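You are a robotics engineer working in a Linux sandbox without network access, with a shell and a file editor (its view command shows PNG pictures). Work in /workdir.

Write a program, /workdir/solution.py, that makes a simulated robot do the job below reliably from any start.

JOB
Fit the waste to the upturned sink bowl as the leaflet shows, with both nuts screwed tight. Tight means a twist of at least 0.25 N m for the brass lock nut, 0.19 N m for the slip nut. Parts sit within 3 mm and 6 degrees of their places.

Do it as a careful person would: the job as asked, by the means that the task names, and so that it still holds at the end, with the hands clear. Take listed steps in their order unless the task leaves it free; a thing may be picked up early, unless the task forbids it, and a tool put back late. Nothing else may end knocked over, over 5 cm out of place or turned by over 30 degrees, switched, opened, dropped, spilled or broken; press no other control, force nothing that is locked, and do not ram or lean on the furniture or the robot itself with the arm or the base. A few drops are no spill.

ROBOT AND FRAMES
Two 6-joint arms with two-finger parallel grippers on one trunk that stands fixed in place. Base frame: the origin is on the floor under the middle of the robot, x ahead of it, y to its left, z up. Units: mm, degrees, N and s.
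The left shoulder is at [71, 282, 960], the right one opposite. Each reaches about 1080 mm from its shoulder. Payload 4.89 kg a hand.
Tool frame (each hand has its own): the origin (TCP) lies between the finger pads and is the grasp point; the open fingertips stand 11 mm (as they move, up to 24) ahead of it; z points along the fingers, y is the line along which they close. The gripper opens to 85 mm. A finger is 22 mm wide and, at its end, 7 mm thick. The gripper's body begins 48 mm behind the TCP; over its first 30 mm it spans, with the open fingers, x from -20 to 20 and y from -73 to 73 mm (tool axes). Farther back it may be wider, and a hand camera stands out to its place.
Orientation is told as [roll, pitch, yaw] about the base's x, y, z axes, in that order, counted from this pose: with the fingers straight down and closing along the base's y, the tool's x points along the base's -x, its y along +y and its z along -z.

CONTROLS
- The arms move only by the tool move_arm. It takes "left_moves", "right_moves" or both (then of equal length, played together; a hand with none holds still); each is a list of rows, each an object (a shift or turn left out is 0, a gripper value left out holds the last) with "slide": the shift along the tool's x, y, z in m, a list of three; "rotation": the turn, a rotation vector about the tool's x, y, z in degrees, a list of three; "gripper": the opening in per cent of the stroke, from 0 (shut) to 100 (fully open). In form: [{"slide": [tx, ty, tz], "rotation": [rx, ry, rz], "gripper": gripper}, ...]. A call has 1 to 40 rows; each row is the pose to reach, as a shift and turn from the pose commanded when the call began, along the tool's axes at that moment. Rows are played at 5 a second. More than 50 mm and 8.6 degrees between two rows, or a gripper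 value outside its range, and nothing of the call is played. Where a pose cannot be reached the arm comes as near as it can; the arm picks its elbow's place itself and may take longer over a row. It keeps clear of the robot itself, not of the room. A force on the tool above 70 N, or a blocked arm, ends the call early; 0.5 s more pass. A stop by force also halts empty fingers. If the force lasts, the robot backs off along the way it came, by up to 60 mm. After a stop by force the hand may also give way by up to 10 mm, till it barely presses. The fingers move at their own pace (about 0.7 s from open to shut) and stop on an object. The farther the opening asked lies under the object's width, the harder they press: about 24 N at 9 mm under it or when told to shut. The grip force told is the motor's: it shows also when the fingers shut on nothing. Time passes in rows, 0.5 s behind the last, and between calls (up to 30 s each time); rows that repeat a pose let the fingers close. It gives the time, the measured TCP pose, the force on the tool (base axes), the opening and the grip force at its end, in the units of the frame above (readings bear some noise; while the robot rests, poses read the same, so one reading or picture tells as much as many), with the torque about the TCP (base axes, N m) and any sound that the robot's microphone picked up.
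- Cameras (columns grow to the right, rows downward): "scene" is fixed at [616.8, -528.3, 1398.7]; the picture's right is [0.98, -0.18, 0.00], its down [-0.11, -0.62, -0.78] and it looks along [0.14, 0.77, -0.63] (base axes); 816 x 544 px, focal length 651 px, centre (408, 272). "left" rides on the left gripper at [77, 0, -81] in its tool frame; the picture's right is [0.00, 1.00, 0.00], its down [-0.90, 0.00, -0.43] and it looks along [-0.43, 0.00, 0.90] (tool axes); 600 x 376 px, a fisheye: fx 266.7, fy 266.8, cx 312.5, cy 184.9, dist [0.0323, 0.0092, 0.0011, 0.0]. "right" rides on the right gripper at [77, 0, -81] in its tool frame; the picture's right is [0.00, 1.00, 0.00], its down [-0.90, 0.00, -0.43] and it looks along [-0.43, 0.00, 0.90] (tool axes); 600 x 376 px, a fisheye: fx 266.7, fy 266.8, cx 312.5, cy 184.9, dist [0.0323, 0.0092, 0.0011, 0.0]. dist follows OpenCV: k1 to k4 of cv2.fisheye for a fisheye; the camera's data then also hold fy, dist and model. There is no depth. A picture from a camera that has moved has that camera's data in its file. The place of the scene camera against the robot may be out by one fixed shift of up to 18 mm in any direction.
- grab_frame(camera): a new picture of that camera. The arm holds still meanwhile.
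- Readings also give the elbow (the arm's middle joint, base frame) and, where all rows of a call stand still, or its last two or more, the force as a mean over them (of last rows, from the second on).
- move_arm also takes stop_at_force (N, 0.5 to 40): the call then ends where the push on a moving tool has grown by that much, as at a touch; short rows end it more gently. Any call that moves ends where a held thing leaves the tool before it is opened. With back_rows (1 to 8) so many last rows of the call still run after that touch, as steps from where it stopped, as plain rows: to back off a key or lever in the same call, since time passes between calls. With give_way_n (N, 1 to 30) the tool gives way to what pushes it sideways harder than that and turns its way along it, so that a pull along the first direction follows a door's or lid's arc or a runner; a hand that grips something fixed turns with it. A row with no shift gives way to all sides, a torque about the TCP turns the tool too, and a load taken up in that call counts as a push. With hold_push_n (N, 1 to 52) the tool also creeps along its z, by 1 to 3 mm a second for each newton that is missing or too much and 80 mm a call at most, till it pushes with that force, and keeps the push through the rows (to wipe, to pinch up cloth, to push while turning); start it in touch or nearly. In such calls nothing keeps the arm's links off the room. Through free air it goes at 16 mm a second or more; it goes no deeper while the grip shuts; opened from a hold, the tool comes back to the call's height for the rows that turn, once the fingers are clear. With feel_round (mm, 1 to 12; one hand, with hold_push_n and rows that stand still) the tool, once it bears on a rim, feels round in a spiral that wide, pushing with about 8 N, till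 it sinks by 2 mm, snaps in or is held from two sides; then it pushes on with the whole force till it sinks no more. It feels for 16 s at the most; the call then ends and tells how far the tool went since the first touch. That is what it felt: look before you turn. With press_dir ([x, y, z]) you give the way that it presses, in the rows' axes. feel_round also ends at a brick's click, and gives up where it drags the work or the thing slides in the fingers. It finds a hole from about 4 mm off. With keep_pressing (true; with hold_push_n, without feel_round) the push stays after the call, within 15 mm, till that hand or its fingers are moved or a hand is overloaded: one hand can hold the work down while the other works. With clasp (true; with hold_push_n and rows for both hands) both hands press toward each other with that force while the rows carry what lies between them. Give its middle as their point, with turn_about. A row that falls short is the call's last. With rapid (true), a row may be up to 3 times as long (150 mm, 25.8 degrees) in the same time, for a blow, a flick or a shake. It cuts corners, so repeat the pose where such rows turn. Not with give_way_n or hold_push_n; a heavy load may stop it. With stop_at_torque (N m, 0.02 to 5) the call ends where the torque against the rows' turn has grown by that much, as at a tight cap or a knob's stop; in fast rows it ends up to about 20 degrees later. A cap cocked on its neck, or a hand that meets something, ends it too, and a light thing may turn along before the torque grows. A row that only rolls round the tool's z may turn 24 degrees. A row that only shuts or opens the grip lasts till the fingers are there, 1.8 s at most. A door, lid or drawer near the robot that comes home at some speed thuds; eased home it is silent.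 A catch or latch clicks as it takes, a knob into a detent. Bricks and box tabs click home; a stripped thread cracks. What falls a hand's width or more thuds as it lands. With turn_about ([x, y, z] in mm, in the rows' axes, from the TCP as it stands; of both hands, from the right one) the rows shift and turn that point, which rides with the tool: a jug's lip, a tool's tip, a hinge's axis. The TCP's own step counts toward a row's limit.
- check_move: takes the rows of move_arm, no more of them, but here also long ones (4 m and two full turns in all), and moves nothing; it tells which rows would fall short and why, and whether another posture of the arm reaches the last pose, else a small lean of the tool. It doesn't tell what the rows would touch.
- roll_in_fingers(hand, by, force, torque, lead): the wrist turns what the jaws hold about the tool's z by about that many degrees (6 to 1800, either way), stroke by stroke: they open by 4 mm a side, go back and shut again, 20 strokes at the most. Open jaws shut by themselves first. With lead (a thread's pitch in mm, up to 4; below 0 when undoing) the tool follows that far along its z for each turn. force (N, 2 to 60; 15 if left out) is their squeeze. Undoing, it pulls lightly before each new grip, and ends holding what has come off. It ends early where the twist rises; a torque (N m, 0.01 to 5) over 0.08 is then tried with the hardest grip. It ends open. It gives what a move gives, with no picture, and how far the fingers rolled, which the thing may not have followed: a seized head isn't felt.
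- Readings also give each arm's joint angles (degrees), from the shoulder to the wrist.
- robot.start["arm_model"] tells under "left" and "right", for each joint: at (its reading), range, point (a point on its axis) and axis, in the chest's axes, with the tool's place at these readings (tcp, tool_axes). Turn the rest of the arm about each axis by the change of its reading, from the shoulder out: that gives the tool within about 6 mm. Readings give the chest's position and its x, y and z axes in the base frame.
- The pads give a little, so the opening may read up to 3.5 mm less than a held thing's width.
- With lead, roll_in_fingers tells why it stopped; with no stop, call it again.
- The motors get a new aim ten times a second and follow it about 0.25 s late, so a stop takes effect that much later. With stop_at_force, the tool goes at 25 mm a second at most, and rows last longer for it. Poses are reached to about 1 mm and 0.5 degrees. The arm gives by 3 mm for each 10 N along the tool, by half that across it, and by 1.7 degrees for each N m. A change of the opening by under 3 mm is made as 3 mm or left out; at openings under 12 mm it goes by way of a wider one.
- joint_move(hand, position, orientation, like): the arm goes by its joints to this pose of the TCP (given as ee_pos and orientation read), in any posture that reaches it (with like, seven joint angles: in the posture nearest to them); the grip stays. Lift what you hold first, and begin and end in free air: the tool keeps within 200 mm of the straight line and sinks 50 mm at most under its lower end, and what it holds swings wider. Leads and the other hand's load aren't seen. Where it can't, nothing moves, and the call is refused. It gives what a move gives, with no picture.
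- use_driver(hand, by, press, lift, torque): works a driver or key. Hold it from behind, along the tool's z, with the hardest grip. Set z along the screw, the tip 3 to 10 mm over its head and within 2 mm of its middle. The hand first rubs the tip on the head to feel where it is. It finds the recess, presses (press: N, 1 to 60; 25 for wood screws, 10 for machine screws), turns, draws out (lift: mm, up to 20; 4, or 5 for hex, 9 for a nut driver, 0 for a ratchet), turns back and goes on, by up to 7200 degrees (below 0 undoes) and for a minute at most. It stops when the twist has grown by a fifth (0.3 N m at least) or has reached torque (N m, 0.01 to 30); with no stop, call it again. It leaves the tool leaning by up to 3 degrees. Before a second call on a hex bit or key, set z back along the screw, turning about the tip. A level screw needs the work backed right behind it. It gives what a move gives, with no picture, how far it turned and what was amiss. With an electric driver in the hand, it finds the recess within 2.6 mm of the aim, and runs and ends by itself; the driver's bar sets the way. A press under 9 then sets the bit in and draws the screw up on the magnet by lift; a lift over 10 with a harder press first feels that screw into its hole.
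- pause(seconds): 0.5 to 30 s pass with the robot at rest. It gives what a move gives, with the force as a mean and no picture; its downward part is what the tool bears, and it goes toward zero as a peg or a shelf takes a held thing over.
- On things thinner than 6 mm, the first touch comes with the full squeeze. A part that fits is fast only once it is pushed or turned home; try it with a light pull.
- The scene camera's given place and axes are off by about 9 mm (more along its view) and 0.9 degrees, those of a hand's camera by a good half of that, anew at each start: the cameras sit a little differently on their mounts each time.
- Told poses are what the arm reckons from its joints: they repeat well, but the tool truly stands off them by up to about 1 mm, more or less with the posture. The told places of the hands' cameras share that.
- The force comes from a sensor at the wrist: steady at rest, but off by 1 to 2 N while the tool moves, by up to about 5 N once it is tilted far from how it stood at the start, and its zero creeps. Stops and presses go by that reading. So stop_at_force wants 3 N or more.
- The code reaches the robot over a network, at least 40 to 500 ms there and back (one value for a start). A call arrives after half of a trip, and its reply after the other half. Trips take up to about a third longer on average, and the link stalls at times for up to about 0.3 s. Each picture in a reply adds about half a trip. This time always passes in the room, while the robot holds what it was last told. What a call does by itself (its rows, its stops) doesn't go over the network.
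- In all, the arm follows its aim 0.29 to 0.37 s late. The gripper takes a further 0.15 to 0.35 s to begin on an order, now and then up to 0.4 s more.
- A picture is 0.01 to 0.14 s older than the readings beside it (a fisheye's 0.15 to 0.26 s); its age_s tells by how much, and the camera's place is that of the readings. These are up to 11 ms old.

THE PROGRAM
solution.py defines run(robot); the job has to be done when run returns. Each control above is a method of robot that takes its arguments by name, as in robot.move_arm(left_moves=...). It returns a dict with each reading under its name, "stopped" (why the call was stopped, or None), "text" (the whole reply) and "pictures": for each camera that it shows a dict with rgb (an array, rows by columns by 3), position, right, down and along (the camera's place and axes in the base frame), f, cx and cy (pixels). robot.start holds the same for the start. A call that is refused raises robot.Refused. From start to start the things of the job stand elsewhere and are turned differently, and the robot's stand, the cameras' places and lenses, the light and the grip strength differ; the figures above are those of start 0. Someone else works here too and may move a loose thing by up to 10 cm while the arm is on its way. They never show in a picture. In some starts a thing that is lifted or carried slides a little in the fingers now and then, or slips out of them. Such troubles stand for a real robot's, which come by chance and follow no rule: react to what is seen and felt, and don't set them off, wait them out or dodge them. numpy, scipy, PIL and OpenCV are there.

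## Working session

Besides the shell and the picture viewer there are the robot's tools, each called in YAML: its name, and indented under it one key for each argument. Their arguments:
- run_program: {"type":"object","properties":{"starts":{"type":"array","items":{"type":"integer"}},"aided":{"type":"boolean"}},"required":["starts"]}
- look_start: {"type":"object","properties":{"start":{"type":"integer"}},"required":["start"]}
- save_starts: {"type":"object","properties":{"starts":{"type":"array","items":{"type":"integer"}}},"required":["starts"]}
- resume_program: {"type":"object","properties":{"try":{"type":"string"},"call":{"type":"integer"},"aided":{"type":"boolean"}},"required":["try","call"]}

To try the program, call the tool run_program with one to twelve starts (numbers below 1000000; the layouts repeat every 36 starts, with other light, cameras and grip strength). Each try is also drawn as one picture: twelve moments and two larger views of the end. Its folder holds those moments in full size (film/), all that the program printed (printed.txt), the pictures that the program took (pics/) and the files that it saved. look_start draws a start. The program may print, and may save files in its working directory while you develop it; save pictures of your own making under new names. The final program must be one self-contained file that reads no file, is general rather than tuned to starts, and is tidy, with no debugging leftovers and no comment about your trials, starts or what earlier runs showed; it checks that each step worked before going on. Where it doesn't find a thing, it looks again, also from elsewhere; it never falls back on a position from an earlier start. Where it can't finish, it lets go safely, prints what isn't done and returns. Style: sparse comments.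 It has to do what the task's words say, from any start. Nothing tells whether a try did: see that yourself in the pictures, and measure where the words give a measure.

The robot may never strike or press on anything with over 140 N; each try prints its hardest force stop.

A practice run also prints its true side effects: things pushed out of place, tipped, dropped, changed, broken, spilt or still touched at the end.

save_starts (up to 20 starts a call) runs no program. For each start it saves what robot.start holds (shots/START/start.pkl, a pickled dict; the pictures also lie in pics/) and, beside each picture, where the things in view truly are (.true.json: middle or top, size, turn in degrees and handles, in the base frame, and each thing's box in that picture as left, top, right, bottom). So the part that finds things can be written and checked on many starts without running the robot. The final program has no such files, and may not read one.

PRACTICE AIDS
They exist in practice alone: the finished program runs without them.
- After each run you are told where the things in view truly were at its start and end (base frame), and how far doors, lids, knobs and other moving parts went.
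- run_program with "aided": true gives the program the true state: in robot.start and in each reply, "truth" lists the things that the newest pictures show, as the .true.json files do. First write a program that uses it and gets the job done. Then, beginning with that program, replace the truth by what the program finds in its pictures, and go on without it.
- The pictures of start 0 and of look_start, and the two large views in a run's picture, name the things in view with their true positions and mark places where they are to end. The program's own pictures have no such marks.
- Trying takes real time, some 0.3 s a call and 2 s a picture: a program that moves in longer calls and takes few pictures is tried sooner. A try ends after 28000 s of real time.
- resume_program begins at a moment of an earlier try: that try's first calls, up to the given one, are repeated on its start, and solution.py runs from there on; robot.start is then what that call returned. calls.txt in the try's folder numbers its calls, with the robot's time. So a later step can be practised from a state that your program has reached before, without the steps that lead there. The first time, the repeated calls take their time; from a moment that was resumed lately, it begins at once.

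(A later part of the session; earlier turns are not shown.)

```bash
cd /workdir && wc -l src/*.py && cat src/a_model.py
```

```text
  243 src/a_model.py
  325 src/b_vision.py
  142 src/c_hand.py
  204 src/d_bench.py
  355 src/e_job.py
 1269 total
"""Fits the waste to the upturned sink bowl and screws both nuts tight.

Lengths are in mm, angles in degrees. A pose is [x, y, z, roll, pitch, yaw]; a frame is its 4 x 4 matrix.
"""
from collections import namedtuple
from functools import lru_cache
from itertools import product

import cv2
import numpy as np
from numpy.linalg import inv, norm
from scipy.spatial.transform import Rotation


# Frames

def frame(position=(0, 0, 0), axes=np.eye(3)):
    T = np.eye(4)
    T[:3, :3], T[:3, 3] = axes, position
    return T


def nudge(x):
    return frame(x[:3], cv2.Rodrigues(np.radians(x[3:6]))[0])


def spin(angle):
    return nudge([0, 0, 0, 0, 0, angle])


def apply(T, points):
    return np.asarray(points) @ T[:3, :3].T + T[:3, 3]


def tool_frame(pose):
    return frame(pose[:3], Rotation.from_euler('xyz', pose[3:], degrees=True).as_matrix() * [-1, 1, -1])


def tool_pose(T):
    return np.r_[T[:3, 3], Rotation.from_matrix(T[:3, :3] * [-1, 1, -1]).as_euler('xyz', degrees=True)]


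def raised(pose, by):
    return pose + np.array([0, 0, by, 0, 0, 0])


def swung(pose, centre, angle):
    """The pose turned about the vertical through centre."""
    position = centre + apply(spin(angle), pose[:3] - centre)
    return np.r_[position, pose[3:5], pose[5] + angle]


def heading(v):
    return np.degrees(np.arctan2(v[1], v[0]))


def toward(angle):
    return np.array([np.cos(np.radians(angle)), np.sin(np.radians(angle)), 0 * angle]).T


def wrapped(angle, period=360):
    return (angle + period / 2) % period - period / 2


def unit(v):
    return v / (norm(v, axis=-1, keepdims=True) + 1e-9)


# The parts

def circle(r, z):
    angle = np.linspace(0, 360, int(np.clip(2.4 * r, 48, 120)), endpoint=False)
    return np.c_[r * toward(angle) + [0, 0, z], toward(angle + 90)]


def polygon(r, z, sides):
    return np.array([np.r_[r * toward(a) + s * r * np.tan(np.pi / sides) * toward(a + 90) + [0, 0, z], toward(a + 90)]
                     for a in np.arange(90, 450, 360 / sides) for s in np.linspace(-.8, .8, 72 // sides)])


class Shape:
    """A body of revolution: its half section (r, z), what shows as edges (round rims, rims with flats, a tall wall)
    and a band (r, r, z) of known hue."""
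    CELL, MARGIN = .5, 80

    def __init__(self, section, rims, band=None, hue=None, flats=(), wall=None, additions=()):
        self.section = np.array(section, float)
        self.radius, self.height = np.vstack([section, *additions]).max(0)
        self.rims, self.band, self.hue, self.flats, self.wall = rims, band, hue, flats, wall
        self.edges = np.vstack([circle(*rim) for rim in rims] + [polygon(*rim) for rim in flats])
        self.period = 360 / flats[0][2] if flats else 0
        self.skin = np.vstack([circle(*corner)[::4, :3] for corner in section])
        size = np.array([self.height + 2 * self.MARGIN, self.radius + self.MARGIN]) / self.CELL
        solid = np.zeros(size.astype(int), np.uint8)
        for outline in [self.section, *additions]:
            cv2.fillPoly(solid, [np.round((outline + [0, self.MARGIN]) / self.CELL).astype(np.int32)], 1)
        outside, inside = (cv2.distanceTransform(m, cv2.DIST_L2, 5) for m in (1 - solid, solid))
        self.field = (outside - inside) * self.CELL

    def distance(self, points):
        rows, columns = self.field.shape
        r = np.hypot(points[..., 0], points[..., 1]) / self.CELL + .5
        z = (points[..., 2] + self.MARGIN) / self.CELL + .5
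        return self.field[np.clip(z, 0, rows - 1).astype(int), np.clip(r, 0, columns - 1).astype(int)]


BOWL, SEAL, FIBRE, CUP = 'sink bowl', 'rubber seal', 'fibre ring', 'pressure cup'
LOCK, WASHER, PIPE, SLIP = 'lock nut', 'flanged washer', 'tail pipe', 'slip nut'
GASKET, GUARD = 'green gasket', 'splash guard'

# A hue is the span of (log brightness, log red/green, log blue/green), each counted from the bench's wood.
WOOD = (-1, .5), (-.04, .06), (-.1, .06)
GREY = (-.9, .7), (-.28, -.1), (.2, .45)
WHITE = (-.3, .9), (-.27, -.12), (.22, .4)
BLACK = (-2.2, -.75), (-.3, -.1), (.22, .48)
RED = (-1.2, .1), (.4, .8), (0, .2)
BRASS = (-1.3, .4), (-.05, .2), (-1.5, -.3)
BLUE = (-1.6, .2), (-1.2, -.42), (.62, 1.1)
GREEN = (-1.2, .1), (-1.3, -.5), (-.2, 0)
SHAPES = {
    BOWL: Shape([(0, 0), (109.6, 0), (109.6, 2.9), (100, 3), (98, 45), (92, 58), (80, 64), (41.6, 64), (41.6, 88),
                 (23.8, 100), (23.8, 122), (20.3, 122), (20.3, 142), (14.5, 142), (14.5, 100), (0, 100)],
                [(109.6, 2.9), (41.6, 88), (20.3, 142), (14.5, 142)], (60, 84, 64), GREY),
    SEAL: Shape([(43.3, 0), (55.7, 0), (55.7, 4), (43.3, 4)],
                [(55.7, 4), (43.3, 4), (55.7, 0), (43.3, 0)], (46, 53, 4), BLACK),
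    FIBRE: Shape([(43.3, 0), (55.7, 0), (55.7, 2), (43.3, 2)],
                 [(55.7, 2), (43.3, 2), (55.7, 0), (43.3, 0)], (46, 53, 2), RED),
    CUP: Shape([(43, 0), (53.8, 0), (53.8, 2.4), (45.4, 2.4), (45.4, 20), (28, 33), (28, 43), (24.3, 43), (24.3, 32),
                (43, 19)], [(53.8, 2.4), (45.4, 20), (28, 43), (24.3, 43), (53.8, 0)], (32, 44, 26), GREY),
    LOCK: Shape([(24, 0), (28, 0), (28, 3), (30, 10), (24, 10)], [(24, 10), (24, 0)], (25, 28, 10), BRASS,
                flats=[(28, 10, 6), (28, 0, 6)]),
    WASHER: Shape([(12.2, 0), (13.9, 1.5), (13.9, 8.2), (19.4, 8.2), (19.4, 10.2), (13.9, 10.2), (13.9, 16.5), (12.2, 18.3)],
                  [(19.8, 10.4), (11.9, 18.6), (13.7, 17.1), (19.5, 8), (11.9, .2)], (15, 18, 11), BLUE),
    PIPE: Shape([(14.4, 0), (19.4, 0), (19.4, 2), (15.8, 2), (15.8, 64.7), (14.4, 64.7)],
                [(19.8, 2.5), (15.9, 64.7), (14.3, 64.9), (19.5, 0)], wall=(16, 6, 62)),
    SLIP: Shape([(21, 0), (26, 0), (26, 14.5), (23.8, 17), (16.6, 17), (16.6, 14), (21, 14)],
                [(16.6, 17), (16.6, 14)], (18, 23, 17), WHITE, flats=[(26, 14.5, 12), (26, 1, 12)]),
    GASKET: Shape([(0, 0), (66, 0), (66, 20), (0, 20)], [(66, 20), (56, 20)], (58, 64, 20), GREEN),
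    GUARD: Shape([(0, 0), (46, 0), (46, 38), (0, 38)], [(46, 38), (46, 16)], (25, 42, 38), BLACK),
}

# width, opening: of the grip; low: the fingertips' height over the part's foot; aside: the grip's distance from its
# axis. entry, rest, seat: the foot's height over the bench as the part meets the work, is let go and is home.
# tilts: those at which it may come to rest when it falls.
Part = namedtuple('Part', 'width opening low aside entry rest seat tilts')
PARTS = {
    SEAL: Part(14, 28, -3.5, 49.5, 142, 104, 64, (0, 7, 14, 22, 30, 38, 46, 55)),
    FIBRE: Part(13.6, 28, -3.5, 49.5, 142, 104, 68, (0, 7, 14, 22, 30, 38, 46, 55)),
    CUP: Part(54, 70, 34, 0, 142, 70, 70, (0, 11, 127, 180)),
    LOCK: Part(56, 73, 1.5, 0, 142, 120, 113, (0, 16)),
    WASHER: Part(27.5, 42, 12, 0, 142, 134, 134, (0, 50)),
    PIPE: Part(32, 46, 40, 0, 152.5, 144.5, 144.5, (0, 93, 180)),
    SLIP: Part(52.3, 67, 1.5, 0, 209.5, 144, 133, (0, 90, 180)),
}
TIGHT = {LOCK: .25, SLIP: .19}
PITCH, THREAD_RUN, RAIL_HEIGHT = 2.3, 7, 16


def assembly(names):
    """The shape of the bowl with these parts fitted."""
    bowl = SHAPES[BOWL]
    rims = [(r, z + PARTS[name].seat) for name in names if name in (CUP, WASHER, PIPE) for r, z in SHAPES[name].rims[:4]]
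    return Shape(bowl.section, bowl.rims + rims, bowl.band, bowl.hue,
                 additions=[SHAPES[name].section + [0, PARTS[name].seat] for name in names])


class Thing:
    def __init__(self, name, place, quality=0., shape=None):
        self.name, self.shape, self.frame, self.quality = name, shape or SHAPES[name], place, quality

    def at(self, place, quality=0.):
        return Thing(self.name, place, quality, self.shape)

    @property
    def foot(self):
        return self.frame[:3, 3]

    @property
    def middle(self):
        return apply(self.frame, [0, 0, self.shape.height / 2])

    @property
    def top(self):
        return apply(self.frame, [0, 0, self.shape.height])

    @property
    def tilt(self):
        return np.degrees(np.arccos(np.clip(self.frame[2, 2], -1, 1)))

    def distance(self, points):
        return self.shape.distance((points - self.foot) @ self.frame[:3, :3])

    @property
    def skin(self):
        return apply(self.frame, self.shape.skin)


def resting(name, spot, turn=0, tilt=0):
    """A part that rests on a level surface, its middle over spot and its top tilted away from the heading turn."""
    thing = Thing(name, spin(turn) @ nudge([0, 0, 0, 0, -tilt, 0]))
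    return thing.at(frame(spot - np.r_[thing.middle[:2], thing.skin[:, 2].min()]) @ thing.frame)


def leaflet_distance(place, points):
    """From the leaflet's board, which leans back from the y axis of place."""
    x, y, z = apply(inv(place), points).T
    return np.max([.59 * z - .81 * x, abs(y) - 220, z - 270], 0)


# The gripper

def tip(width):
    """How far the fingertips stand ahead of the TCP."""
    return np.sqrt(57.5 ** 2 - (width / 2 - 5.6) ** 2) - 33


def prism(x0, x1, outline):
    outline = np.array(outline, float)
    loop = np.vstack([np.linspace(a, b, int(norm(b - a) / 7) + 1, endpoint=False)
                      for a, b in zip(outline, np.roll(outline, -1, 0))])
    return np.vstack([np.c_[np.full(len(loop), x), loop] for x in np.linspace(x0, x1, 3)])


@lru_cache(None)
def gripper(width):
    """Surface points of the hand's convex pieces in the tool frame; the two pads come first, the camera last."""
    y, z = width / 2, tip(width)
    knuckle = np.array([62 - .07 * (85 - width), -86 + .27 * (85 - width)])
    finger = [prism(-11, 11, [(y, z), (y + 7.5, z), (y + 14, z - 8), (y + 16, z - 38), (y, z - 38)]),
              prism(-13.5, 13.5, [(y + 1, z - 38), (y + 16, z - 32), (y + 31, z - 46), (y + 31, z - 58), (y + 1, z - 52)]),
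              prism(-19.5, 19.5, [(y, z - 45), (y + 7, z - 38), (y + 14, z - 47), (22, -82), (5, -78)]),
              prism(-13.5, 13.5, [(y + 18, z - 50), (y + 24, z - 42), (y + 33, z - 47), knuckle + [11, 2], knuckle - [12, 8]])]
    palm = prism(-20, 20, [(-20, -48), (20, -48), (43, -78), (-43, -78)])
    camera = prism(55, 105, [(-25, -72), (25, -72), (25, -125), (-25, -125)])
    return [piece * [1, side, 1] for piece in finger for side in (1, -1)] + [palm, camera]


def pad_edges(width):
    y, z, lines = width / 2 - .08, tip(width) - .68, []
    for a, b, count in (((-10.63, y, z - 30), (-10.63, y, z - 3), 20), ((-8.5, y, z), (7, y, z), 14),
                        ((8.85, y + 1.5, z), (8.85, y + 5.5, z), 6)):
        lines.append(np.c_[np.linspace(a, b, count), np.tile(unit(np.subtract(b, a)), (count, 1))])
    return np.vstack(lines + [line * [1, -1, 1, -1, 1, -1] for line in lines])
```

```bash
cd /workdir && cat src/b_vision.py src/c_hand.py
```

```text
# Pictures

class Camera:
    """What is learnt about one camera: how it truly sits on its mount, and how it shows the bench's wood."""

    def __init__(self):
        self.error = np.zeros(6)
        self.wood = None


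def told_frame(picture):
    axes = np.array([picture['right'], picture['down'], picture['along']]).T
    return frame(picture['position'], Rotation.from_matrix(axes).as_matrix())


def sample(image, pixels, how=cv2.INTER_LINEAR):
    grid = np.asarray(pixels, np.float32)
    values = cv2.remap(image, grid.reshape(-1, grid.shape[-2], 2), None, how)
    return values.reshape(grid.shape[:-1] + image.shape[2:])


def grain(image, floor):
    """Edge direction as a double-angle vector, whose length nears 1 on a clear edge."""
    gx, gy = (cv2.Sobel(image, cv2.CV_32F, *d, scale=1 / 8) for d in ((1, 0), (0, 1)))
    xx, yy, xy = (gx * gx).sum(2), (gy * gy).sum(2), (gx * gy).sum(2)
    return np.dstack([xx - yy, 2 * xy]) / (xx + yy + floor ** 2)[..., None]


class Shot:
    def __init__(self, picture, camera, tool=None, width=None):
        self.lens, self.camera, self.tool, self.width = picture, camera, tool, width
        self.told = told_frame(picture)
        self.image = cv2.GaussianBlur(np.asarray(picture['rgb'], np.float32), (0, 0), .6)
        self.logs = np.log(self.image + 12)
        self.grain = grain(self.logs, .05)
        red, green, blue = np.log(cv2.GaussianBlur(self.image, (0, 0), .7) + 4).transpose(2, 0, 1)
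        self.tones = np.dstack([(red + green + blue) / 3, red - green, blue - green])
        self.clear = self.unblocked()

    @property
    def frame(self):
        return self.told @ nudge(self.camera.error)

    @property
    def eye(self):
        return self.frame[:3, 3]

    def project(self, points, error=None):
        T, lens = self.frame if error is None else self.told @ nudge(error), self.lens
        local = (points - T[:3, 3]) @ T[:3, :3]
        if 'dist' in lens:
            radius = np.hypot(local[..., 0], local[..., 1]) + 1e-9
            angle = np.arctan2(radius, local[..., 2])
            scale = angle * np.polyval([*lens['dist'][::-1], 1], angle ** 2) / radius
        else:
            scale = 1 / np.maximum(local[..., 2], 1)
        return local[..., :2] * scale[..., None] * [lens['f'], lens.get('fy', lens['f'])] + [lens['cx'], lens['cy']]

    def unblocked(self):
        mask = np.ones(self.image.shape[:2], np.uint8)
        if self.tool is not None:
            rows, columns = np.indices(mask.shape)
            mask[np.hypot(columns - self.lens['cx'], rows - self.lens['cy']) > 1.12 * self.lens['f']] = 0
            for piece in gripper(round(self.width))[:-1]:
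                pixels = np.round(self.project(apply(self.tool, piece))).astype(np.int32)
                cv2.fillConvexPoly(mask, cv2.convexHull(pixels), 0)
        return cv2.erode(mask, np.ones((7, 7)), borderValue=0).astype(np.float32)

    def trace(self, edges, place, error=None):
        """Pixels and picture normals of the edge points of something at place."""
        points = apply(place, edges[:, :3])
        pixels = self.project(points, error)
        along = unit(self.project(points + .1 * edges[:, 3:] @ place[:3, :3].T, error) - pixels)
        return pixels, along[:, ::-1] * [1, -1]

    def sees(self, points, things):
        seen = sample(self.clear, self.project(points)) > .99
        rays = unit(self.eye - points)
        steps = np.r_[1.5:30:1, 30:min(220, norm(self.eye - points, axis=1).min()):1.5]
        for thing in things:
            aside = norm(np.cross(thing.middle - points, rays), axis=1)
            near = seen & (aside < np.hypot(thing.shape.radius, thing.shape.height / 2))
            seen[near] = thing.distance(points[near, None] + steps[:, None] * rays[near, None]).min(1) > 0
        return seen

    def snap(self, pixels, normals, span, rising=False):
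        """Moves each pixel along its normal onto the best edge within span."""
        t = np.arange(-span - 1, span + 1.01, .25)
        line = pixels[:, None] + t[:, None] * normals[:, None]
        along = (normals[:, ::-1] * [-1, 1])[:, None]
        profile = sum(sample(self.image, line + s * along, cv2.INTER_CUBIC) for s in (-1.5, 0, 1.5)) / 3
        step, t = profile[:, 4:] - profile[:, :-4], t[2:-2]
        slope = np.maximum(0, step.sum(2) / 1.7) if rising else norm(step, axis=2)
        mid = slope[:, 1:-1]
        peaks = mid * (mid >= slope[:, 2:]) * (mid > slope[:, :-2]) * np.exp(-(t[1:-1] / span) ** 2)
        best, each = peaks.argmax(1) + 1, np.arange(len(pixels))
        before, at, after = (slope[each, best + k] for k in (-1, 0, 1))
        shift = t[best] + np.clip((before - after) / np.minimum(before - 2 * at + after, -1e-6), -1, 1) / 8
        return pixels + shift[:, None] * normals, peaks.max(1) > 4

    def hue_match(self, hue, pixels):
        low, high = np.array(hue, np.float32).T
        tones = sample(self.tones, pixels) - self.camera.wood
        miss = (tones - np.clip(tones, low, high)) / np.float32([.25, .08, .12])
        return np.exp(-(miss ** 2).sum(-1))


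def adjust(terms, spread, spans):
    """Robust least squares that lays model edges onto picture edges; terms(x) lists what each picture should show."""
    spread = np.array(spread, float)
    axes, x = np.diag(spread)[spread > 0], np.zeros(np.count_nonzero(spread))
    for span in spans:
        targets = []
        for shot, edges, place, error, rising in terms(x @ axes):
            pixels, normals = shot.trace(edges, place, error)
            found, good = shot.snap(pixels, normals, span, rising)
            targets.append((found, normals * good[:, None]))

        def misses(x):
            return np.concatenate([((shot.project(apply(place, edges[:, :3]), error) - found) * normals).sum(1)
                                   for (shot, edges, place, error, _), (found, normals) in zip(terms(x @ axes), targets)])

        miss, step = misses(x), 0 * x
        slopes = np.array([(misses(x + d) - miss) / 1e-3 for d in np.eye(len(x)) * 1e-3])
        for _ in range(8):
            weighted = slopes * 2 / (1 + ((miss + step @ slopes) / (.25 * span + .1)) ** 2) ** 2
            step = -np.linalg.solve(weighted @ slopes.T + np.eye(len(x)), weighted @ miss + x)
        x = x + step
    return x @ axes


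def doubled(normals):
    x, y = normals.T
    return np.c_[x * x - y * y, 2 * x * y]


def agreement(shot, edges, place, shifts):
    """How well the picture's edges run along the model's, for each shift of the model."""
    found = sample(shot.grain, shot.project(apply(place, edges[:, :3]) + shifts[:, None]))
    return (found * doubled(shot.trace(edges, place)[1])).sum(2).mean(1)


def visible_edges(shot, thing, others=()):
    edges = thing.shape.edges
    if thing.shape.wall:
        (r, *ends), eye = thing.shape.wall, apply(inv(thing.frame), shot.eye)
        aside = np.degrees(np.arccos(min(1, r / norm(eye[:2]))))
        edges = np.vstack([edges] + [[*r * toward(heading(eye) + angle)[:2], z, 0, 0, 1]
                                     for angle in (aside, -aside) for z in np.linspace(*ends, 20)])
    return edges[shot.sees(apply(thing.frame, edges[:, :3]), [thing, *others])]


def hue_share(shot, thing, others, shifts=np.zeros((1, 3)), radius=None):
    """How much of a circle on the thing, by default its band, has its hue; for each shift of the thing."""
    inner, outer, z = thing.shape.band
    points = apply(thing.frame, circle(radius or (inner + outer) / 2, z)[::2, :3])
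    points = points[shot.sees(points, others)]
    if len(points) < 6:
        return np.full(len(shifts), .5)
    return shot.hue_match(thing.shape.hue, shot.project(points + shifts[:, None])).mean(1)


def likeness(shot, thing, others=()):
    """From 0 to 1: how clearly the picture shows the thing at its place. None if too little of it is in view."""
    edges, shape = visible_edges(shot, thing, others), thing.shape
    if len(edges) < 40:
        return None
    pixels, normals = shot.trace(edges, thing.frame)
    found, good = shot.snap(pixels, normals, 2.5)
    parallel = (sample(shot.grain, pixels) * doubled(normals)).sum(1)
    score = np.mean(good * np.clip(2 - norm(found - pixels, axis=1), 0, 1) * np.clip(2.5 * parallel - .3, 0, 1))
    if shape.hue and shot.camera.wood is not None:
        score *= min(1, 2 * hue_share(shot, thing, others)[0])
        if thing.name in (SEAL, FIBRE):
            score *= min(1, 2 - 2 * hue_share(shot, thing, others, radius=34)[0])
    return score


def lattice(spans, step):
    lines = [np.arange(-int(span / step), int(span / step) + 1) * step for span in spans]
    return np.stack(np.meshgrid(*lines), -1).reshape(-1, len(spans))


def refine(shots, thing, spread, others=(), search=(0, 0, 0)):
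    """Fits a thing to pictures. spread is the doubt in its place and tilt, search the span tried first (own axes)."""
    def views(place):
        pairs = [(shot, visible_edges(shot, thing.at(place), others)) for shot in shots]
        return [pair for pair in pairs if len(pair[1]) >= 40]

    shape, place = thing.shape, thing.frame
    if any(search):
        shifts = lattice(search, max(1, max(search) / 10)) @ place[:3, :3].T
        spun = [place @ spin(angle - shape.period / 2) for angle in np.arange(0, shape.period or 1, 5.)]
        scores = np.array([sum((agreement(*view, T, shifts) for view in views(T)), -1e-3 * norm(shifts, axis=1))
                           for T in spun])
        angle, shift = np.unravel_index(scores.argmax(), scores.shape)
        place = frame(shifts[shift]) @ spun[angle]
    seen, top = views(place), frame([0, 0, shape.height])
    if not seen:
        return thing.at(place)
    x = adjust(lambda x: [(*view, place @ top @ nudge(x) @ inv(top), None, False) for view in seen],
               [*spread, 5 if shape.flats else 0], (3, 3, 2, 2))
    found = thing.at(place @ top @ nudge(x) @ inv(top))
    scores = [likeness(shot, found, others) or 0 for shot, _ in seen]
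    found.quality = np.average(scores, weights=[len(edges) for _, edges in seen])
    return found


def best_fit(shots, guesses, shifts, others, keep=8):
    """Tries each guess at a thing's pose with all shifts, and fits the most promising ones closely."""
    rough = []
    for guess in guesses:
        scores = np.zeros(len(shifts))
        for shot in shots:
            edges = visible_edges(shot, guess, others)[::3]
            if len(edges) > 12:
                hue = hue_share(shot, guess, others, shifts) if guess.shape.hue else 1
                scores += (agreement(shot, edges, guess.frame, shifts) + .3) * hue
        rough.append(guess.at(frame(shifts[scores.argmax()]) @ guess.frame, scores.max()))
    for count, search in ((keep, 3), (3, 0), (1, 0)):
        rough = [refine(shots, guess, (2, 2, 3, 4, 4), others, [search] * 3) for guess in sorted(rough, key=quality)[-count:]]
    return rough[0]


def novelties(pairs, shape, bowl, things):
    """The two spots on the bench or the bowl where pairs of pictures differ most by something of the shape's hue."""
    points = lattice([620, 620, 0], 7)
    points = bowl.foot + points + np.outer(norm(points, axis=1) < 95, [0, 0, 64]) + [0, 0, 12]
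    signs, views = 0, .5
    for before, now in pairs:
        old, new = (cv2.GaussianBlur(shot.logs, (0, 0), 1) for shot in (before, now))
        new -= np.median((new - old)[now.clear > 0], 0)
        change = np.maximum(new - cv2.dilate(old, None), cv2.erode(old, None) - new).max(2)
        pixels, seen = now.project(points), now.sees(points, things)
        hue = now.hue_match(shape.hue, pixels) if shape.hue else 1 - now.hue_match(WOOD, pixels)
        signs, views = signs + seen * hue * np.clip(sample(change, pixels) / .1 - .6, 0, 1), views + seen
    side = int(np.sqrt(len(points)))
    score = cv2.GaussianBlur((signs / views).reshape(side, side), (0, 0), shape.radius / 9).ravel()
    for _ in range(2):
        spot = points[score.argmax()]
        if score.max() > .02:
            yield spot
        score[norm((points - spot)[:, :2], axis=1) < 1.5 * shape.radius + 15] = 0


def find_leaflet(shots, bowl):
    """The frame of the leaflet's foot: the line that has wood before it and paper behind it."""
    places = [bowl.frame @ spin(angle) @ frame([far, 0, 0]) for angle in range(0, 360, 2) for far in range(125, 260, 5)]

    def share(hue, behind):
        points = np.array([apply(place, lattice([0, 180, 0], 20) + [behind, 0, 0]) for place in places])
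        return sum((shot.hue_match(hue, shot.project(points)) * sample(shot.clear, shot.project(points))).mean(1) for shot in shots)

    return places[(share(WHITE, 7) * share(WOOD, -7)).argmax()]


class Plan:
    """A picture laid flat on a level plane, to search for things that stand upright on that plane."""

    def __init__(self, shot, centre, span, cell=1.5):
        self.shot, self.centre, self.cell, self.half = shot, np.array(centre, float), cell, int(span / cell)
        self.points = lattice([self.half, self.half, 0], 1).reshape(2 * self.half + 1, -1, 3) * cell + centre
        self.pixels = shot.project(self.points)
        self.clear = sample(shot.clear, self.pixels)
        self.grain = grain(sample(shot.logs, self.pixels), .025 * cell) * self.clear[..., None]

    def ring_mean(self, field, inner, outer, z, weight=np.ones_like):
        eye = (self.shot.eye - self.centre) / self.cell
        scale = eye[2] / max(eye[2] - z / self.cell, .3 * eye[2])
        inner, outer = inner * scale / self.cell, outer * scale / self.cell
        y, x = np.indices([2 * int(outer) + 5] * 2) - (int(outer) + 2)
        r = np.hypot(x, y)
        kernel = np.clip(1.3 - abs(r - np.clip(r, inner, outer)), 0, 1)
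        mean = cv2.filter2D(field, -1, kernel / kernel.sum() * weight(2 * np.arctan2(y, x)), borderType=cv2.BORDER_CONSTANT)
        warp = np.c_[scale * np.eye(2), (1 - scale) * (eye[:2] + self.half)]
        return cv2.warpAffine(mean, warp, mean.shape, flags=cv2.INTER_LINEAR | cv2.WARP_INVERSE_MAP)

    def guesses(self, thing, count):
        shape, (straight, slanted) = thing.shape, cv2.split(self.grain)
        score = np.mean([self.ring_mean(straight, r, r, z, np.cos) + self.ring_mean(slanted, r, r, z, np.sin)
                         for r, z, *_ in [*shape.rims, *shape.flats[:1]]], 0)
        if shape.hue and self.shot.camera.wood is not None:
            score = (score + .2) * self.ring_mean(self.shot.hue_match(shape.hue, self.pixels) * self.clear, *shape.band)
        score = score * (unit(self.shot.eye - self.points)[..., 2] > .4)
        for _ in range(count):
            _, best, _, (column, row) = cv2.minMaxLoc(score)
            if best > .08:
                yield thing.at(frame(self.points[row, column]), best)
            cv2.circle(score, (column, row), int(12 / self.cell), 0, -1)


def calibrate(camera, shots, bowl=None):
    """Finds how a hand's camera sits on its mount from the finger pads' outlines, and then from the bowl as well."""
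    doubt = np.array([4, 4, 8, .5, .5, .5])
    pads = [(s, pad_edges(s.width), s.tool) for s in shots]
    if bowl is None:
        def contrast(shot, edges, tool):
            pixels = shot.project(apply(tool, edges[:, :3]) - shifts[:, None] @ shot.told[:3, :3].T, np.zeros(6))
            normals, light = shot.trace(edges, tool)[1], shot.logs.mean(2)
            return np.clip(sample(light, pixels + 2 * normals) - sample(light, pixels - 2 * normals), -.4, .4).sum(1)

        shifts = lattice([14, 14, 14], 1) * [1, 1, 2]
        camera.error = np.r_[shifts[sum(contrast(*pad) for pad in pads).argmax()], 0, 0, 0]
    first = camera.error
    views = [(s, visible_edges(s, bowl)) for s in shots] if bowl else []
    x = adjust(lambda x: [(*pad, first + x[:6], True) for pad in pads]
               + [(s, edges, frame(bowl.foot + x[6:]), first + x[:6], False) for s, edges in views if len(edges)],
               [*doubt, 5, 5, 5], (5, 4, 3, 2, 2))
    camera.error = first + x[:6]
    for shot in shots:
        shot.clear = shot.unblocked()
    return bowl and Thing(BOWL, frame(bowl.foot + x[6:]))


def wood_tone(shots, bowl):
    """The tone of the bench round the bowl."""
    points = apply(bowl.frame, np.vstack([circle(r, 0)[:, :3] for r in (122, 134, 146)]))
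    tones = np.vstack([sample(s.tones, s.project(points))[s.sees(points, [bowl])] for s in shots])
    return np.median(tones, 0) if len(tones) else None


def quality(thing):
    return thing.quality


# The arms

class Setback(Exception):
    """A step went wrong and may be tried again."""


class Dropped(Setback):
    """The part has left the fingers."""


class Hand:
    SIDE_OFFSET, LINKS, WRIST, TOOL = 134, 817, 100, 242

    def __init__(self, robot, side):
        self.robot, self.side, self.sign = robot, side, 1 if side == 'left' else -1
        self.reading = robot.start
        self.base = np.add(robot.start['chest position'], robot.start['arm_model'][side]['point'][0])
        self.aim = np.zeros(6)
        self.aim = self.pose
        self.camera = Camera()
        self.mount = inv(tool_frame(self.aim)) @ told_frame(robot.start['pictures'][side])

    def read(self, name):
        return np.array(self.reading[f'{self.side}_{name}'], float)

    @property
    def pose(self):
        pose = np.r_[self.read('ee_pos'), self.read('orientation')]
        pose[5] = self.aim[5] + wrapped(pose[5] - self.aim[5])
        return pose

    @property
    def width(self):
        return float(self.read('width'))

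    def outward(self, point):
        """The heading of the arm's plane when the hand is over point."""
        offset = (point - self.base)[:2]
        return heading(offset) + self.sign * np.degrees(np.arcsin(self.SIDE_OFFSET / max(norm(offset), 200)))

    def wrist(self, T):
        """The middles of the wrist's joints and of the forearm's end, and the reach to spare."""
        last = T[:3, 3] - self.TOOL * T[:3, 2]
        across = toward(self.outward(last) + 90)
        middle = last - self.WRIST * unit(np.cross(T[:3, 2], across))
        first = middle + self.sign * self.SIDE_OFFSET * across
        joints = [last, middle, (middle + first) / 2, first, first + 90 * unit(self.base - first)]
        return np.array(joints), self.LINKS - norm(first - self.base)

    def pose_for(self, T):
        """The pose of a tool frame, with the yaw counted from the middle of the wrist's range."""
        pose, middle = tool_pose(T), self.outward(T[:3, 3])
        return np.r_[pose[:5], middle + wrapped(pose[5] - middle)]

    def spare(self, pose):
        return self.wrist(tool_frame(pose))[1]

    def reaches(self, pose, spare=10):
        return self.spare(pose) > spare and abs(pose[5] - self.outward(pose[:3])) < 165 - abs(pose[4]) / 3

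    def stretched(self, pose):
        """The pose with the fingers leaning outward, or else drawn in, as far as it takes to reach it."""
        pose = np.array(pose, float)
        for _ in range(200):
            if self.spare(pose) > 8:
                break
            if pose[4] > -35 and abs(pose[5] - self.outward(pose[:3])) < 60:
                pose[4] -= 1
            else:
                pose[:2] += 5 * unit((self.base - pose[:3])[:2])
        return pose

    def path(self, goals, speed, turn=8, start=None):
        poses, last = [], self.aim if start is None else start
        for goal in goals:
            rows = max(norm((goal - last)[:3]) * 5 / speed, norm((goal - last)[3:]) / turn, 1)
            poses += list(np.linspace(last, goal, int(np.ceil(rows)) + 1)[1:])
            last = goal
        return poses

    def play(self, poses, width=None, **options):
        """Plays the poses as rows. Returns whether the last was reached without a stop."""
        while poses:
            count = 40 if len(poses) > 42 else len(poses) if len(poses) <= 40 else 37
            now, poses = poses[:count], poses[count:]
            steps = [inv(tool_frame(self.aim)) @ tool_frame(pose) for pose in now]
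            grip = {} if width is None else {'gripper': float(np.clip(width / .85, 0, 100))}
            rows = [{'slide': (T[:3, 3] / 1000).round(6).tolist(), **grip,
                     'rotation': Rotation.from_matrix(T[:3, :3]).as_rotvec(degrees=True).round(4).tolist()} for T in steps]
            self.reading = self.robot.move_arm(**{f'{self.side}_moves': rows}, **options)
            if self.reading['stopped']:
                line = np.vstack([np.linspace(a, b, 40) for a, b in zip([self.aim] + now, now)])
                misses = line - self.pose
                misses[:, 5] = wrapped(misses[:, 5])
                self.aim = line[norm(misses, axis=1).argmin()]
                if 'left the tool' in self.reading['stopped']:
                    raise Dropped('the part slipped out of the fingers')
                return False
            self.aim = now[-1]
        return True

    def go(self, *goals, speed=200, width=None):
        """Moves through free air, and makes up for any drift between the commanded and the tracked pose."""
        for _ in range(3):
            poses = self.path(goals, speed)
            if not self.play(poses + poses[-1:] * 2, width):
                raise Setback(f'the {self.side} arm was stopped on its way')
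            if abs(self.pose - self.aim).max() < 1.3:
                return
            if norm(self.read('wrist_force')) > 8:
                break
            self.aim, goals = self.pose, goals[-1:]
        raise Setback(f'the {self.side} arm falls short')

    def feel(self, goal, force, speed=25):
        """Moves toward goal. Returns whether a push of that force ended the move."""
        poses = self.path([goal], speed)
        return not self.play(poses + poses[-1:] * 2, stop_at_force=force)

    def grip(self, width):
        self.play([self.aim] * 3, width)

    def seize(self, width, squeeze=4):
        """Shuts the fingers on something of that width. Returns whether it is between them."""
        self.grip(width - squeeze)
        return abs(self.width - width) < 3.3 and self.read('gripper_force') > 8

    def shot(self, picture=None):
        picture = picture or self.robot.grab_frame(camera=self.side)['pictures'][self.side]
        return Shot(picture, self.camera, told_frame(picture) @ inv(self.mount), self.width)

    def viewpoint(self, target, distance, lean=0, turn=0, ahead=12):
        """A pose that shows target at that distance from the camera, so many degrees ahead of the fingers' line."""
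        ray = np.array([-np.sin(np.radians(ahead)), 0, np.cos(np.radians(ahead))])
        for pitch in range(-lean, -41, -2):
            pose = np.array([0, 0, 0, 0, pitch, heading(target - self.base) + turn])
            pose[:3] = target - apply(tool_frame(pose), self.mount[:3, 3] + distance * ray)
            if self.reaches(pose):
                break
        return self.stretched(pose)
```

```bash
cd /workdir && cat src/d_bench.py
```

```text
# Knowing the bench

SURE = .5


class Bench:
    """What stands where, and how the hands get about and look at it."""

    def __init__(self, robot):
        self.robot = robot
        self.hands = [Hand(robot, 'right'), Hand(robot, 'left')]
        self.scene = Camera()
        self.hand = self.held = self.bowl = self.leaflet = None
        self.loose, self.homes, self.overview, self.fitted = {}, {}, {}, []

    @property
    def level(self):
        return self.bowl.foot[2]

    def things(self, but=None):
        return [thing for thing in [self.bowl, *self.loose.values()] if thing and thing.name != but]

    def room(self, hand, pose, width, but=None):
        """The least gap between the hand, with its wrist and what it holds, and the bench with the things on it."""
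        if self.bowl is None:
            return 40
        T, pieces = tool_frame(pose), gripper(round(width)) + ([self.held.skin] if self.held else [])
        joints = np.vstack([hand.wrist(T)[0], T[:3, 3] - 160 * T[:3, 2]])
        points = np.vstack([joints, apply(T, np.vstack(pieces))])
        gaps = [points[:, 2] - self.level] + [thing.distance(points) for thing in self.things(but)]
        gaps[0][len(joints):][:2 * len(pieces[0])] += 20
        if self.leaflet is not None:
            gaps.append(leaflet_distance(self.leaflet, points))
        gaps = np.min(gaps, 0)
        return min(2 * (gaps[:len(joints)].min() - 60), gaps.min(), 40)

    def parking(self, hand):
        return np.r_[hand.base + [330, 0, 140], 0, 0, 0]

    def use(self, hand):
        for other in self.hands:
            if other is not hand and norm(other.aim - self.parking(other)) > 5:
                self.hand = other
                self.travel(self.parking(other))
        self.hand = hand

    def nearest(self, point):
        return min(self.hands, key=lambda hand: norm(point - hand.base))

    def travel(self, goal, width=None):
        """Up, across and down; a part is carried no higher than it takes to pass over things."""
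        hand = self.hand
        widest = max(hand.width, width or 0)
        wanted = min(18, self.room(hand, goal, widest) - 1)
        way = [hand.aim] + hand.path([goal], 80)
        levels = (min if self.held else max)(hand.aim[2], goal[2]) + np.arange(0, 330, 10)

        def lifted(pose, z):
            return hand.stretched(raised(pose, z - pose[2]))

        needs = [next((z for z in levels if self.room(hand, lifted(pose, z), widest) >= wanted), levels[-1]) for pose in way]
        needs = np.max([[hand.aim[2]] + needs[:-1], needs, needs[1:] + [goal[2]]], 0)
        if self.held:
            arch = np.minimum(np.maximum.accumulate(needs), np.maximum.accumulate(needs[::-1])[::-1])
            hand.go(*map(lifted, way, arch), goal, speed=100)
        else:
            hand.go(lifted(hand.aim, needs.max()), lifted(goal, needs.max()), goal, width=width)

    def view(self, target, distance, width=85, **how):
        self.travel(self.hand.viewpoint(target, distance, **how), width)
        return self.hand.shot()

    def two_views(self, target, distance, ahead=20, lean=0):
        turns = sorted((-35, 35), key=lambda turn: abs(heading(target - self.hand.base) + turn - self.hand.aim[5]))
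        return [self.view(target, distance, turn=turn, ahead=ahead, lean=lean) for turn in turns]

    def spot_bowl(self, shots, centre, span):
        best = Thing(BOWL, frame(), shape=assembly(self.fitted))
        for shot in shots:
            known = shot.camera.wood
            for guess in Plan(shot, centre, span, 3).guesses(best, 4):
                shot.camera.wood = wood_tone([shot], guess) if known is None else known
                best = max(best, refine([shot], guess, (10, 10, 10, 0, 0), search=(15, 15, 15)), key=quality)
            shot.camera.wood = known
        return best

    def find_bowl(self):
        pictures, ahead = self.robot.start['pictures'], np.array([750., 0, 740])
        shots = [Shot(pictures['scene'], self.scene)] + [hand.shot(pictures[hand.side]) for hand in self.hands]
        for hand, across in [(hand, across) for across in (100, 350) for hand in self.hands] + [(None, 0)]:
            bowl = self.spot_bowl(shots, ahead, 750)
            if bowl.quality > SURE:
                return bowl
            if hand:
                self.use(hand)
                self.travel(np.array([560, hand.sign * across, 1090, 0, -20, 0]))
                shots = [hand.shot(), Shot(self.robot.grab_frame(camera='scene')['pictures']['scene'], self.scene)]
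        raise Setback('the bowl is not to be seen')

    def discover(self, shots, names, centre, span):
        """Looks for upright things in each picture, and keeps those that all pictures agree on."""
        found = []
        for rise in (0, RAIL_HEIGHT):
            wanted = [name for name in names if not rise or name in (SEAL, FIBRE)]
            plans = [Plan(shot, [*centre[:2], self.bowl.foot[2] + rise], span) for shot in shots if wanted]
            for name in wanted:
                guesses = sorted((guess for plan in plans for guess in plan.guesses(Thing(name, frame()), 4)), key=quality)
                for guess in guesses:
                    guess.votes = sum(other.quality for other in guesses if norm(other.foot - guess.foot) < 7)
                for _ in range(3):
                    if guesses:
                        guess = max(guesses, key=lambda g: g.votes + g.quality)
                        guesses = [other for other in guesses if norm(other.foot - guess.foot) > 15]
                        steep = [shot for shot in shots if unit(shot.eye - guess.foot)[2] > .55]
                        found.append(refine(steep, guess, (3, 3, 1, 0, 0), self.things(name), (4, 4, 0)))
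                        found[-1].votes = guess.votes
        kept = []
        for thing in sorted(found, key=lambda t: -t.quality - .05 * min(t.votes, 2)):
            if thing.quality > SURE - .1 and not any(
                    thing.name == other.name or norm((thing.foot - other.foot)[:2]) < max(thing.shape.radius, other.shape.radius)
                    for other in kept + self.things()):
                kept.append(thing)
        return kept

    def survey(self):
        self.bowl, pictures = self.find_bowl(), []
        for hand in self.hands:
            self.use(hand)
            self.overview[hand] = [
                (self.view(self.bowl.foot, distance, width, turn=turn * hand.sign, ahead=ahead), hand.aim, width)
                for distance, width, turn, ahead in ((370, 34, 25, 15), (410, 59, -25, 17), (440, 85, 0, 21))]
            shots = [shot for shot, *_ in self.overview[hand]]
            calibrate(hand.camera, shots)
            bowl = self.spot_bowl(shots[:2], self.bowl.foot, 260)
            if bowl.quality < SURE:
                raise Setback('the bowl is not where it seemed to be')
            self.bowl = calibrate(hand.camera, shots, bowl)
            hand.camera.wood = wood_tone(shots, self.bowl)
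            pictures += shots
        self.leaflet = find_leaflet(pictures, self.bowl)
        self.loose = {thing.name: thing for thing in self.discover(pictures, [*PARTS, GASKET, GUARD], self.bowl.foot, 560)}
        self.homes = {name: thing.foot for name, thing in self.loose.items() if name in PARTS}

    def locate_bowl(self):
        """Measures the work from close by, with the hand in use."""
        for _ in range(3):
            shots = self.two_views(self.bowl.top, 160, lean=18)
            bowl = refine(shots, self.bowl, (3, 3, 2, 0, 0), self.things(BOWL), (10, 10, 0))
            if bowl.quality > SURE - .1:
                self.bowl = bowl
                return shots
            bowl = self.spot_bowl(self.two_views(self.bowl.foot, 420), self.bowl.foot, 320)
            if bowl.quality > SURE - .1:
                self.bowl = bowl.at(frame([*bowl.foot[:2], self.bowl.foot[2]]))
        raise Setback('the bowl cannot be measured')

    def inspect(self, name, height=None):
        """Measures a part on the waste, at about that height if one is known. Returns None if it is not seen there."""
        shots, part = self.locate_bowl(), PARTS[name]
        under = [Thing(BOWL, self.bowl.frame, shape=assembly([other for other in self.fitted if other != name]))]
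        if height:
            spread = (.5, .5, 3, 1, 1) if name == SLIP else (1.5, 1.5, 3, 3, 3)
            thing = refine(shots, resting(name, self.bowl.foot + [0, 0, height]), spread, under, (*spread[:2], 5))
            if thing.quality > (SURE - .12 if name == SLIP else SURE + .1):
                return thing
        guesses = [resting(name, self.bowl.foot + [0, 0, z]) for z in np.arange(part.seat + 2, part.entry + 5, 8)]
        if part.aside:
            guesses += [resting(name, self.bowl.foot - tilt ** 2 / 150 * toward(turn) + [0, 0, part.seat + 10 * (tilt < 10)], turn, tilt)
                        for tilt in part.tilts[1:] for turn in range(0, 360, 20)]
        thing = best_fit(shots, guesses, lattice([4, 4, 6], 2), under)
        return thing if thing.quality > SURE else None

    def identify(self, name, spot):
        """Looks at a spot from close by for the part, in any attitude."""
        self.use(self.hand if norm(spot - self.hand.base) < 900 else self.nearest(spot))
        shots = self.two_views(spot, 250, 24)
        guesses = [resting(name, np.r_[spot[:2], self.level], turn, tilt)
                   for tilt in PARTS[name].tilts for turn in range(0, 360, 15 if tilt % 180 else 360)]
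        floors = [0, 8, RAIL_HEIGHT] + [64, 70] * int(norm((spot - self.bowl.foot)[:2]) < 110)
        shifts = np.vstack([lattice([10, 10, 0], 1) * (3.5 if PARTS[name].aside else 2.5) + [0, 0, z] for z in floors])
        return best_fit(shots, guesses, shifts, self.things())

    def likely_spots(self, name):
        """Where the bench has changed since the survey; then whatever looks like the part from further places."""
        pairs, centre = [], self.bowl.foot
        for hand in sorted(self.hands, key=lambda hand: hand is not self.hand):
            self.use(hand)
            for before, pose, width in self.overview[hand]:
                self.travel(pose, width)
                pairs.append((before, hand.shot()))
            yield from novelties(pairs, SHAPES[name], self.bowl, self.things())
        for place in [self.homes.get(name, centre)] + [centre + 210 * toward(heading(centre) + angle) for angle in (-100, 180, 100)]:
            self.use(self.nearest(place))
            yield from (thing.middle for thing in self.discover(self.two_views(place, 330, 17), [name], place, 300))

    def find(self, name):
        for spot in self.likely_spots(name):
            thing = self.identify(name, spot)
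            if thing.quality > SURE + .05:
                self.loose[name] = thing
                return thing
        raise Setback(f'the {name} is not to be found')
```

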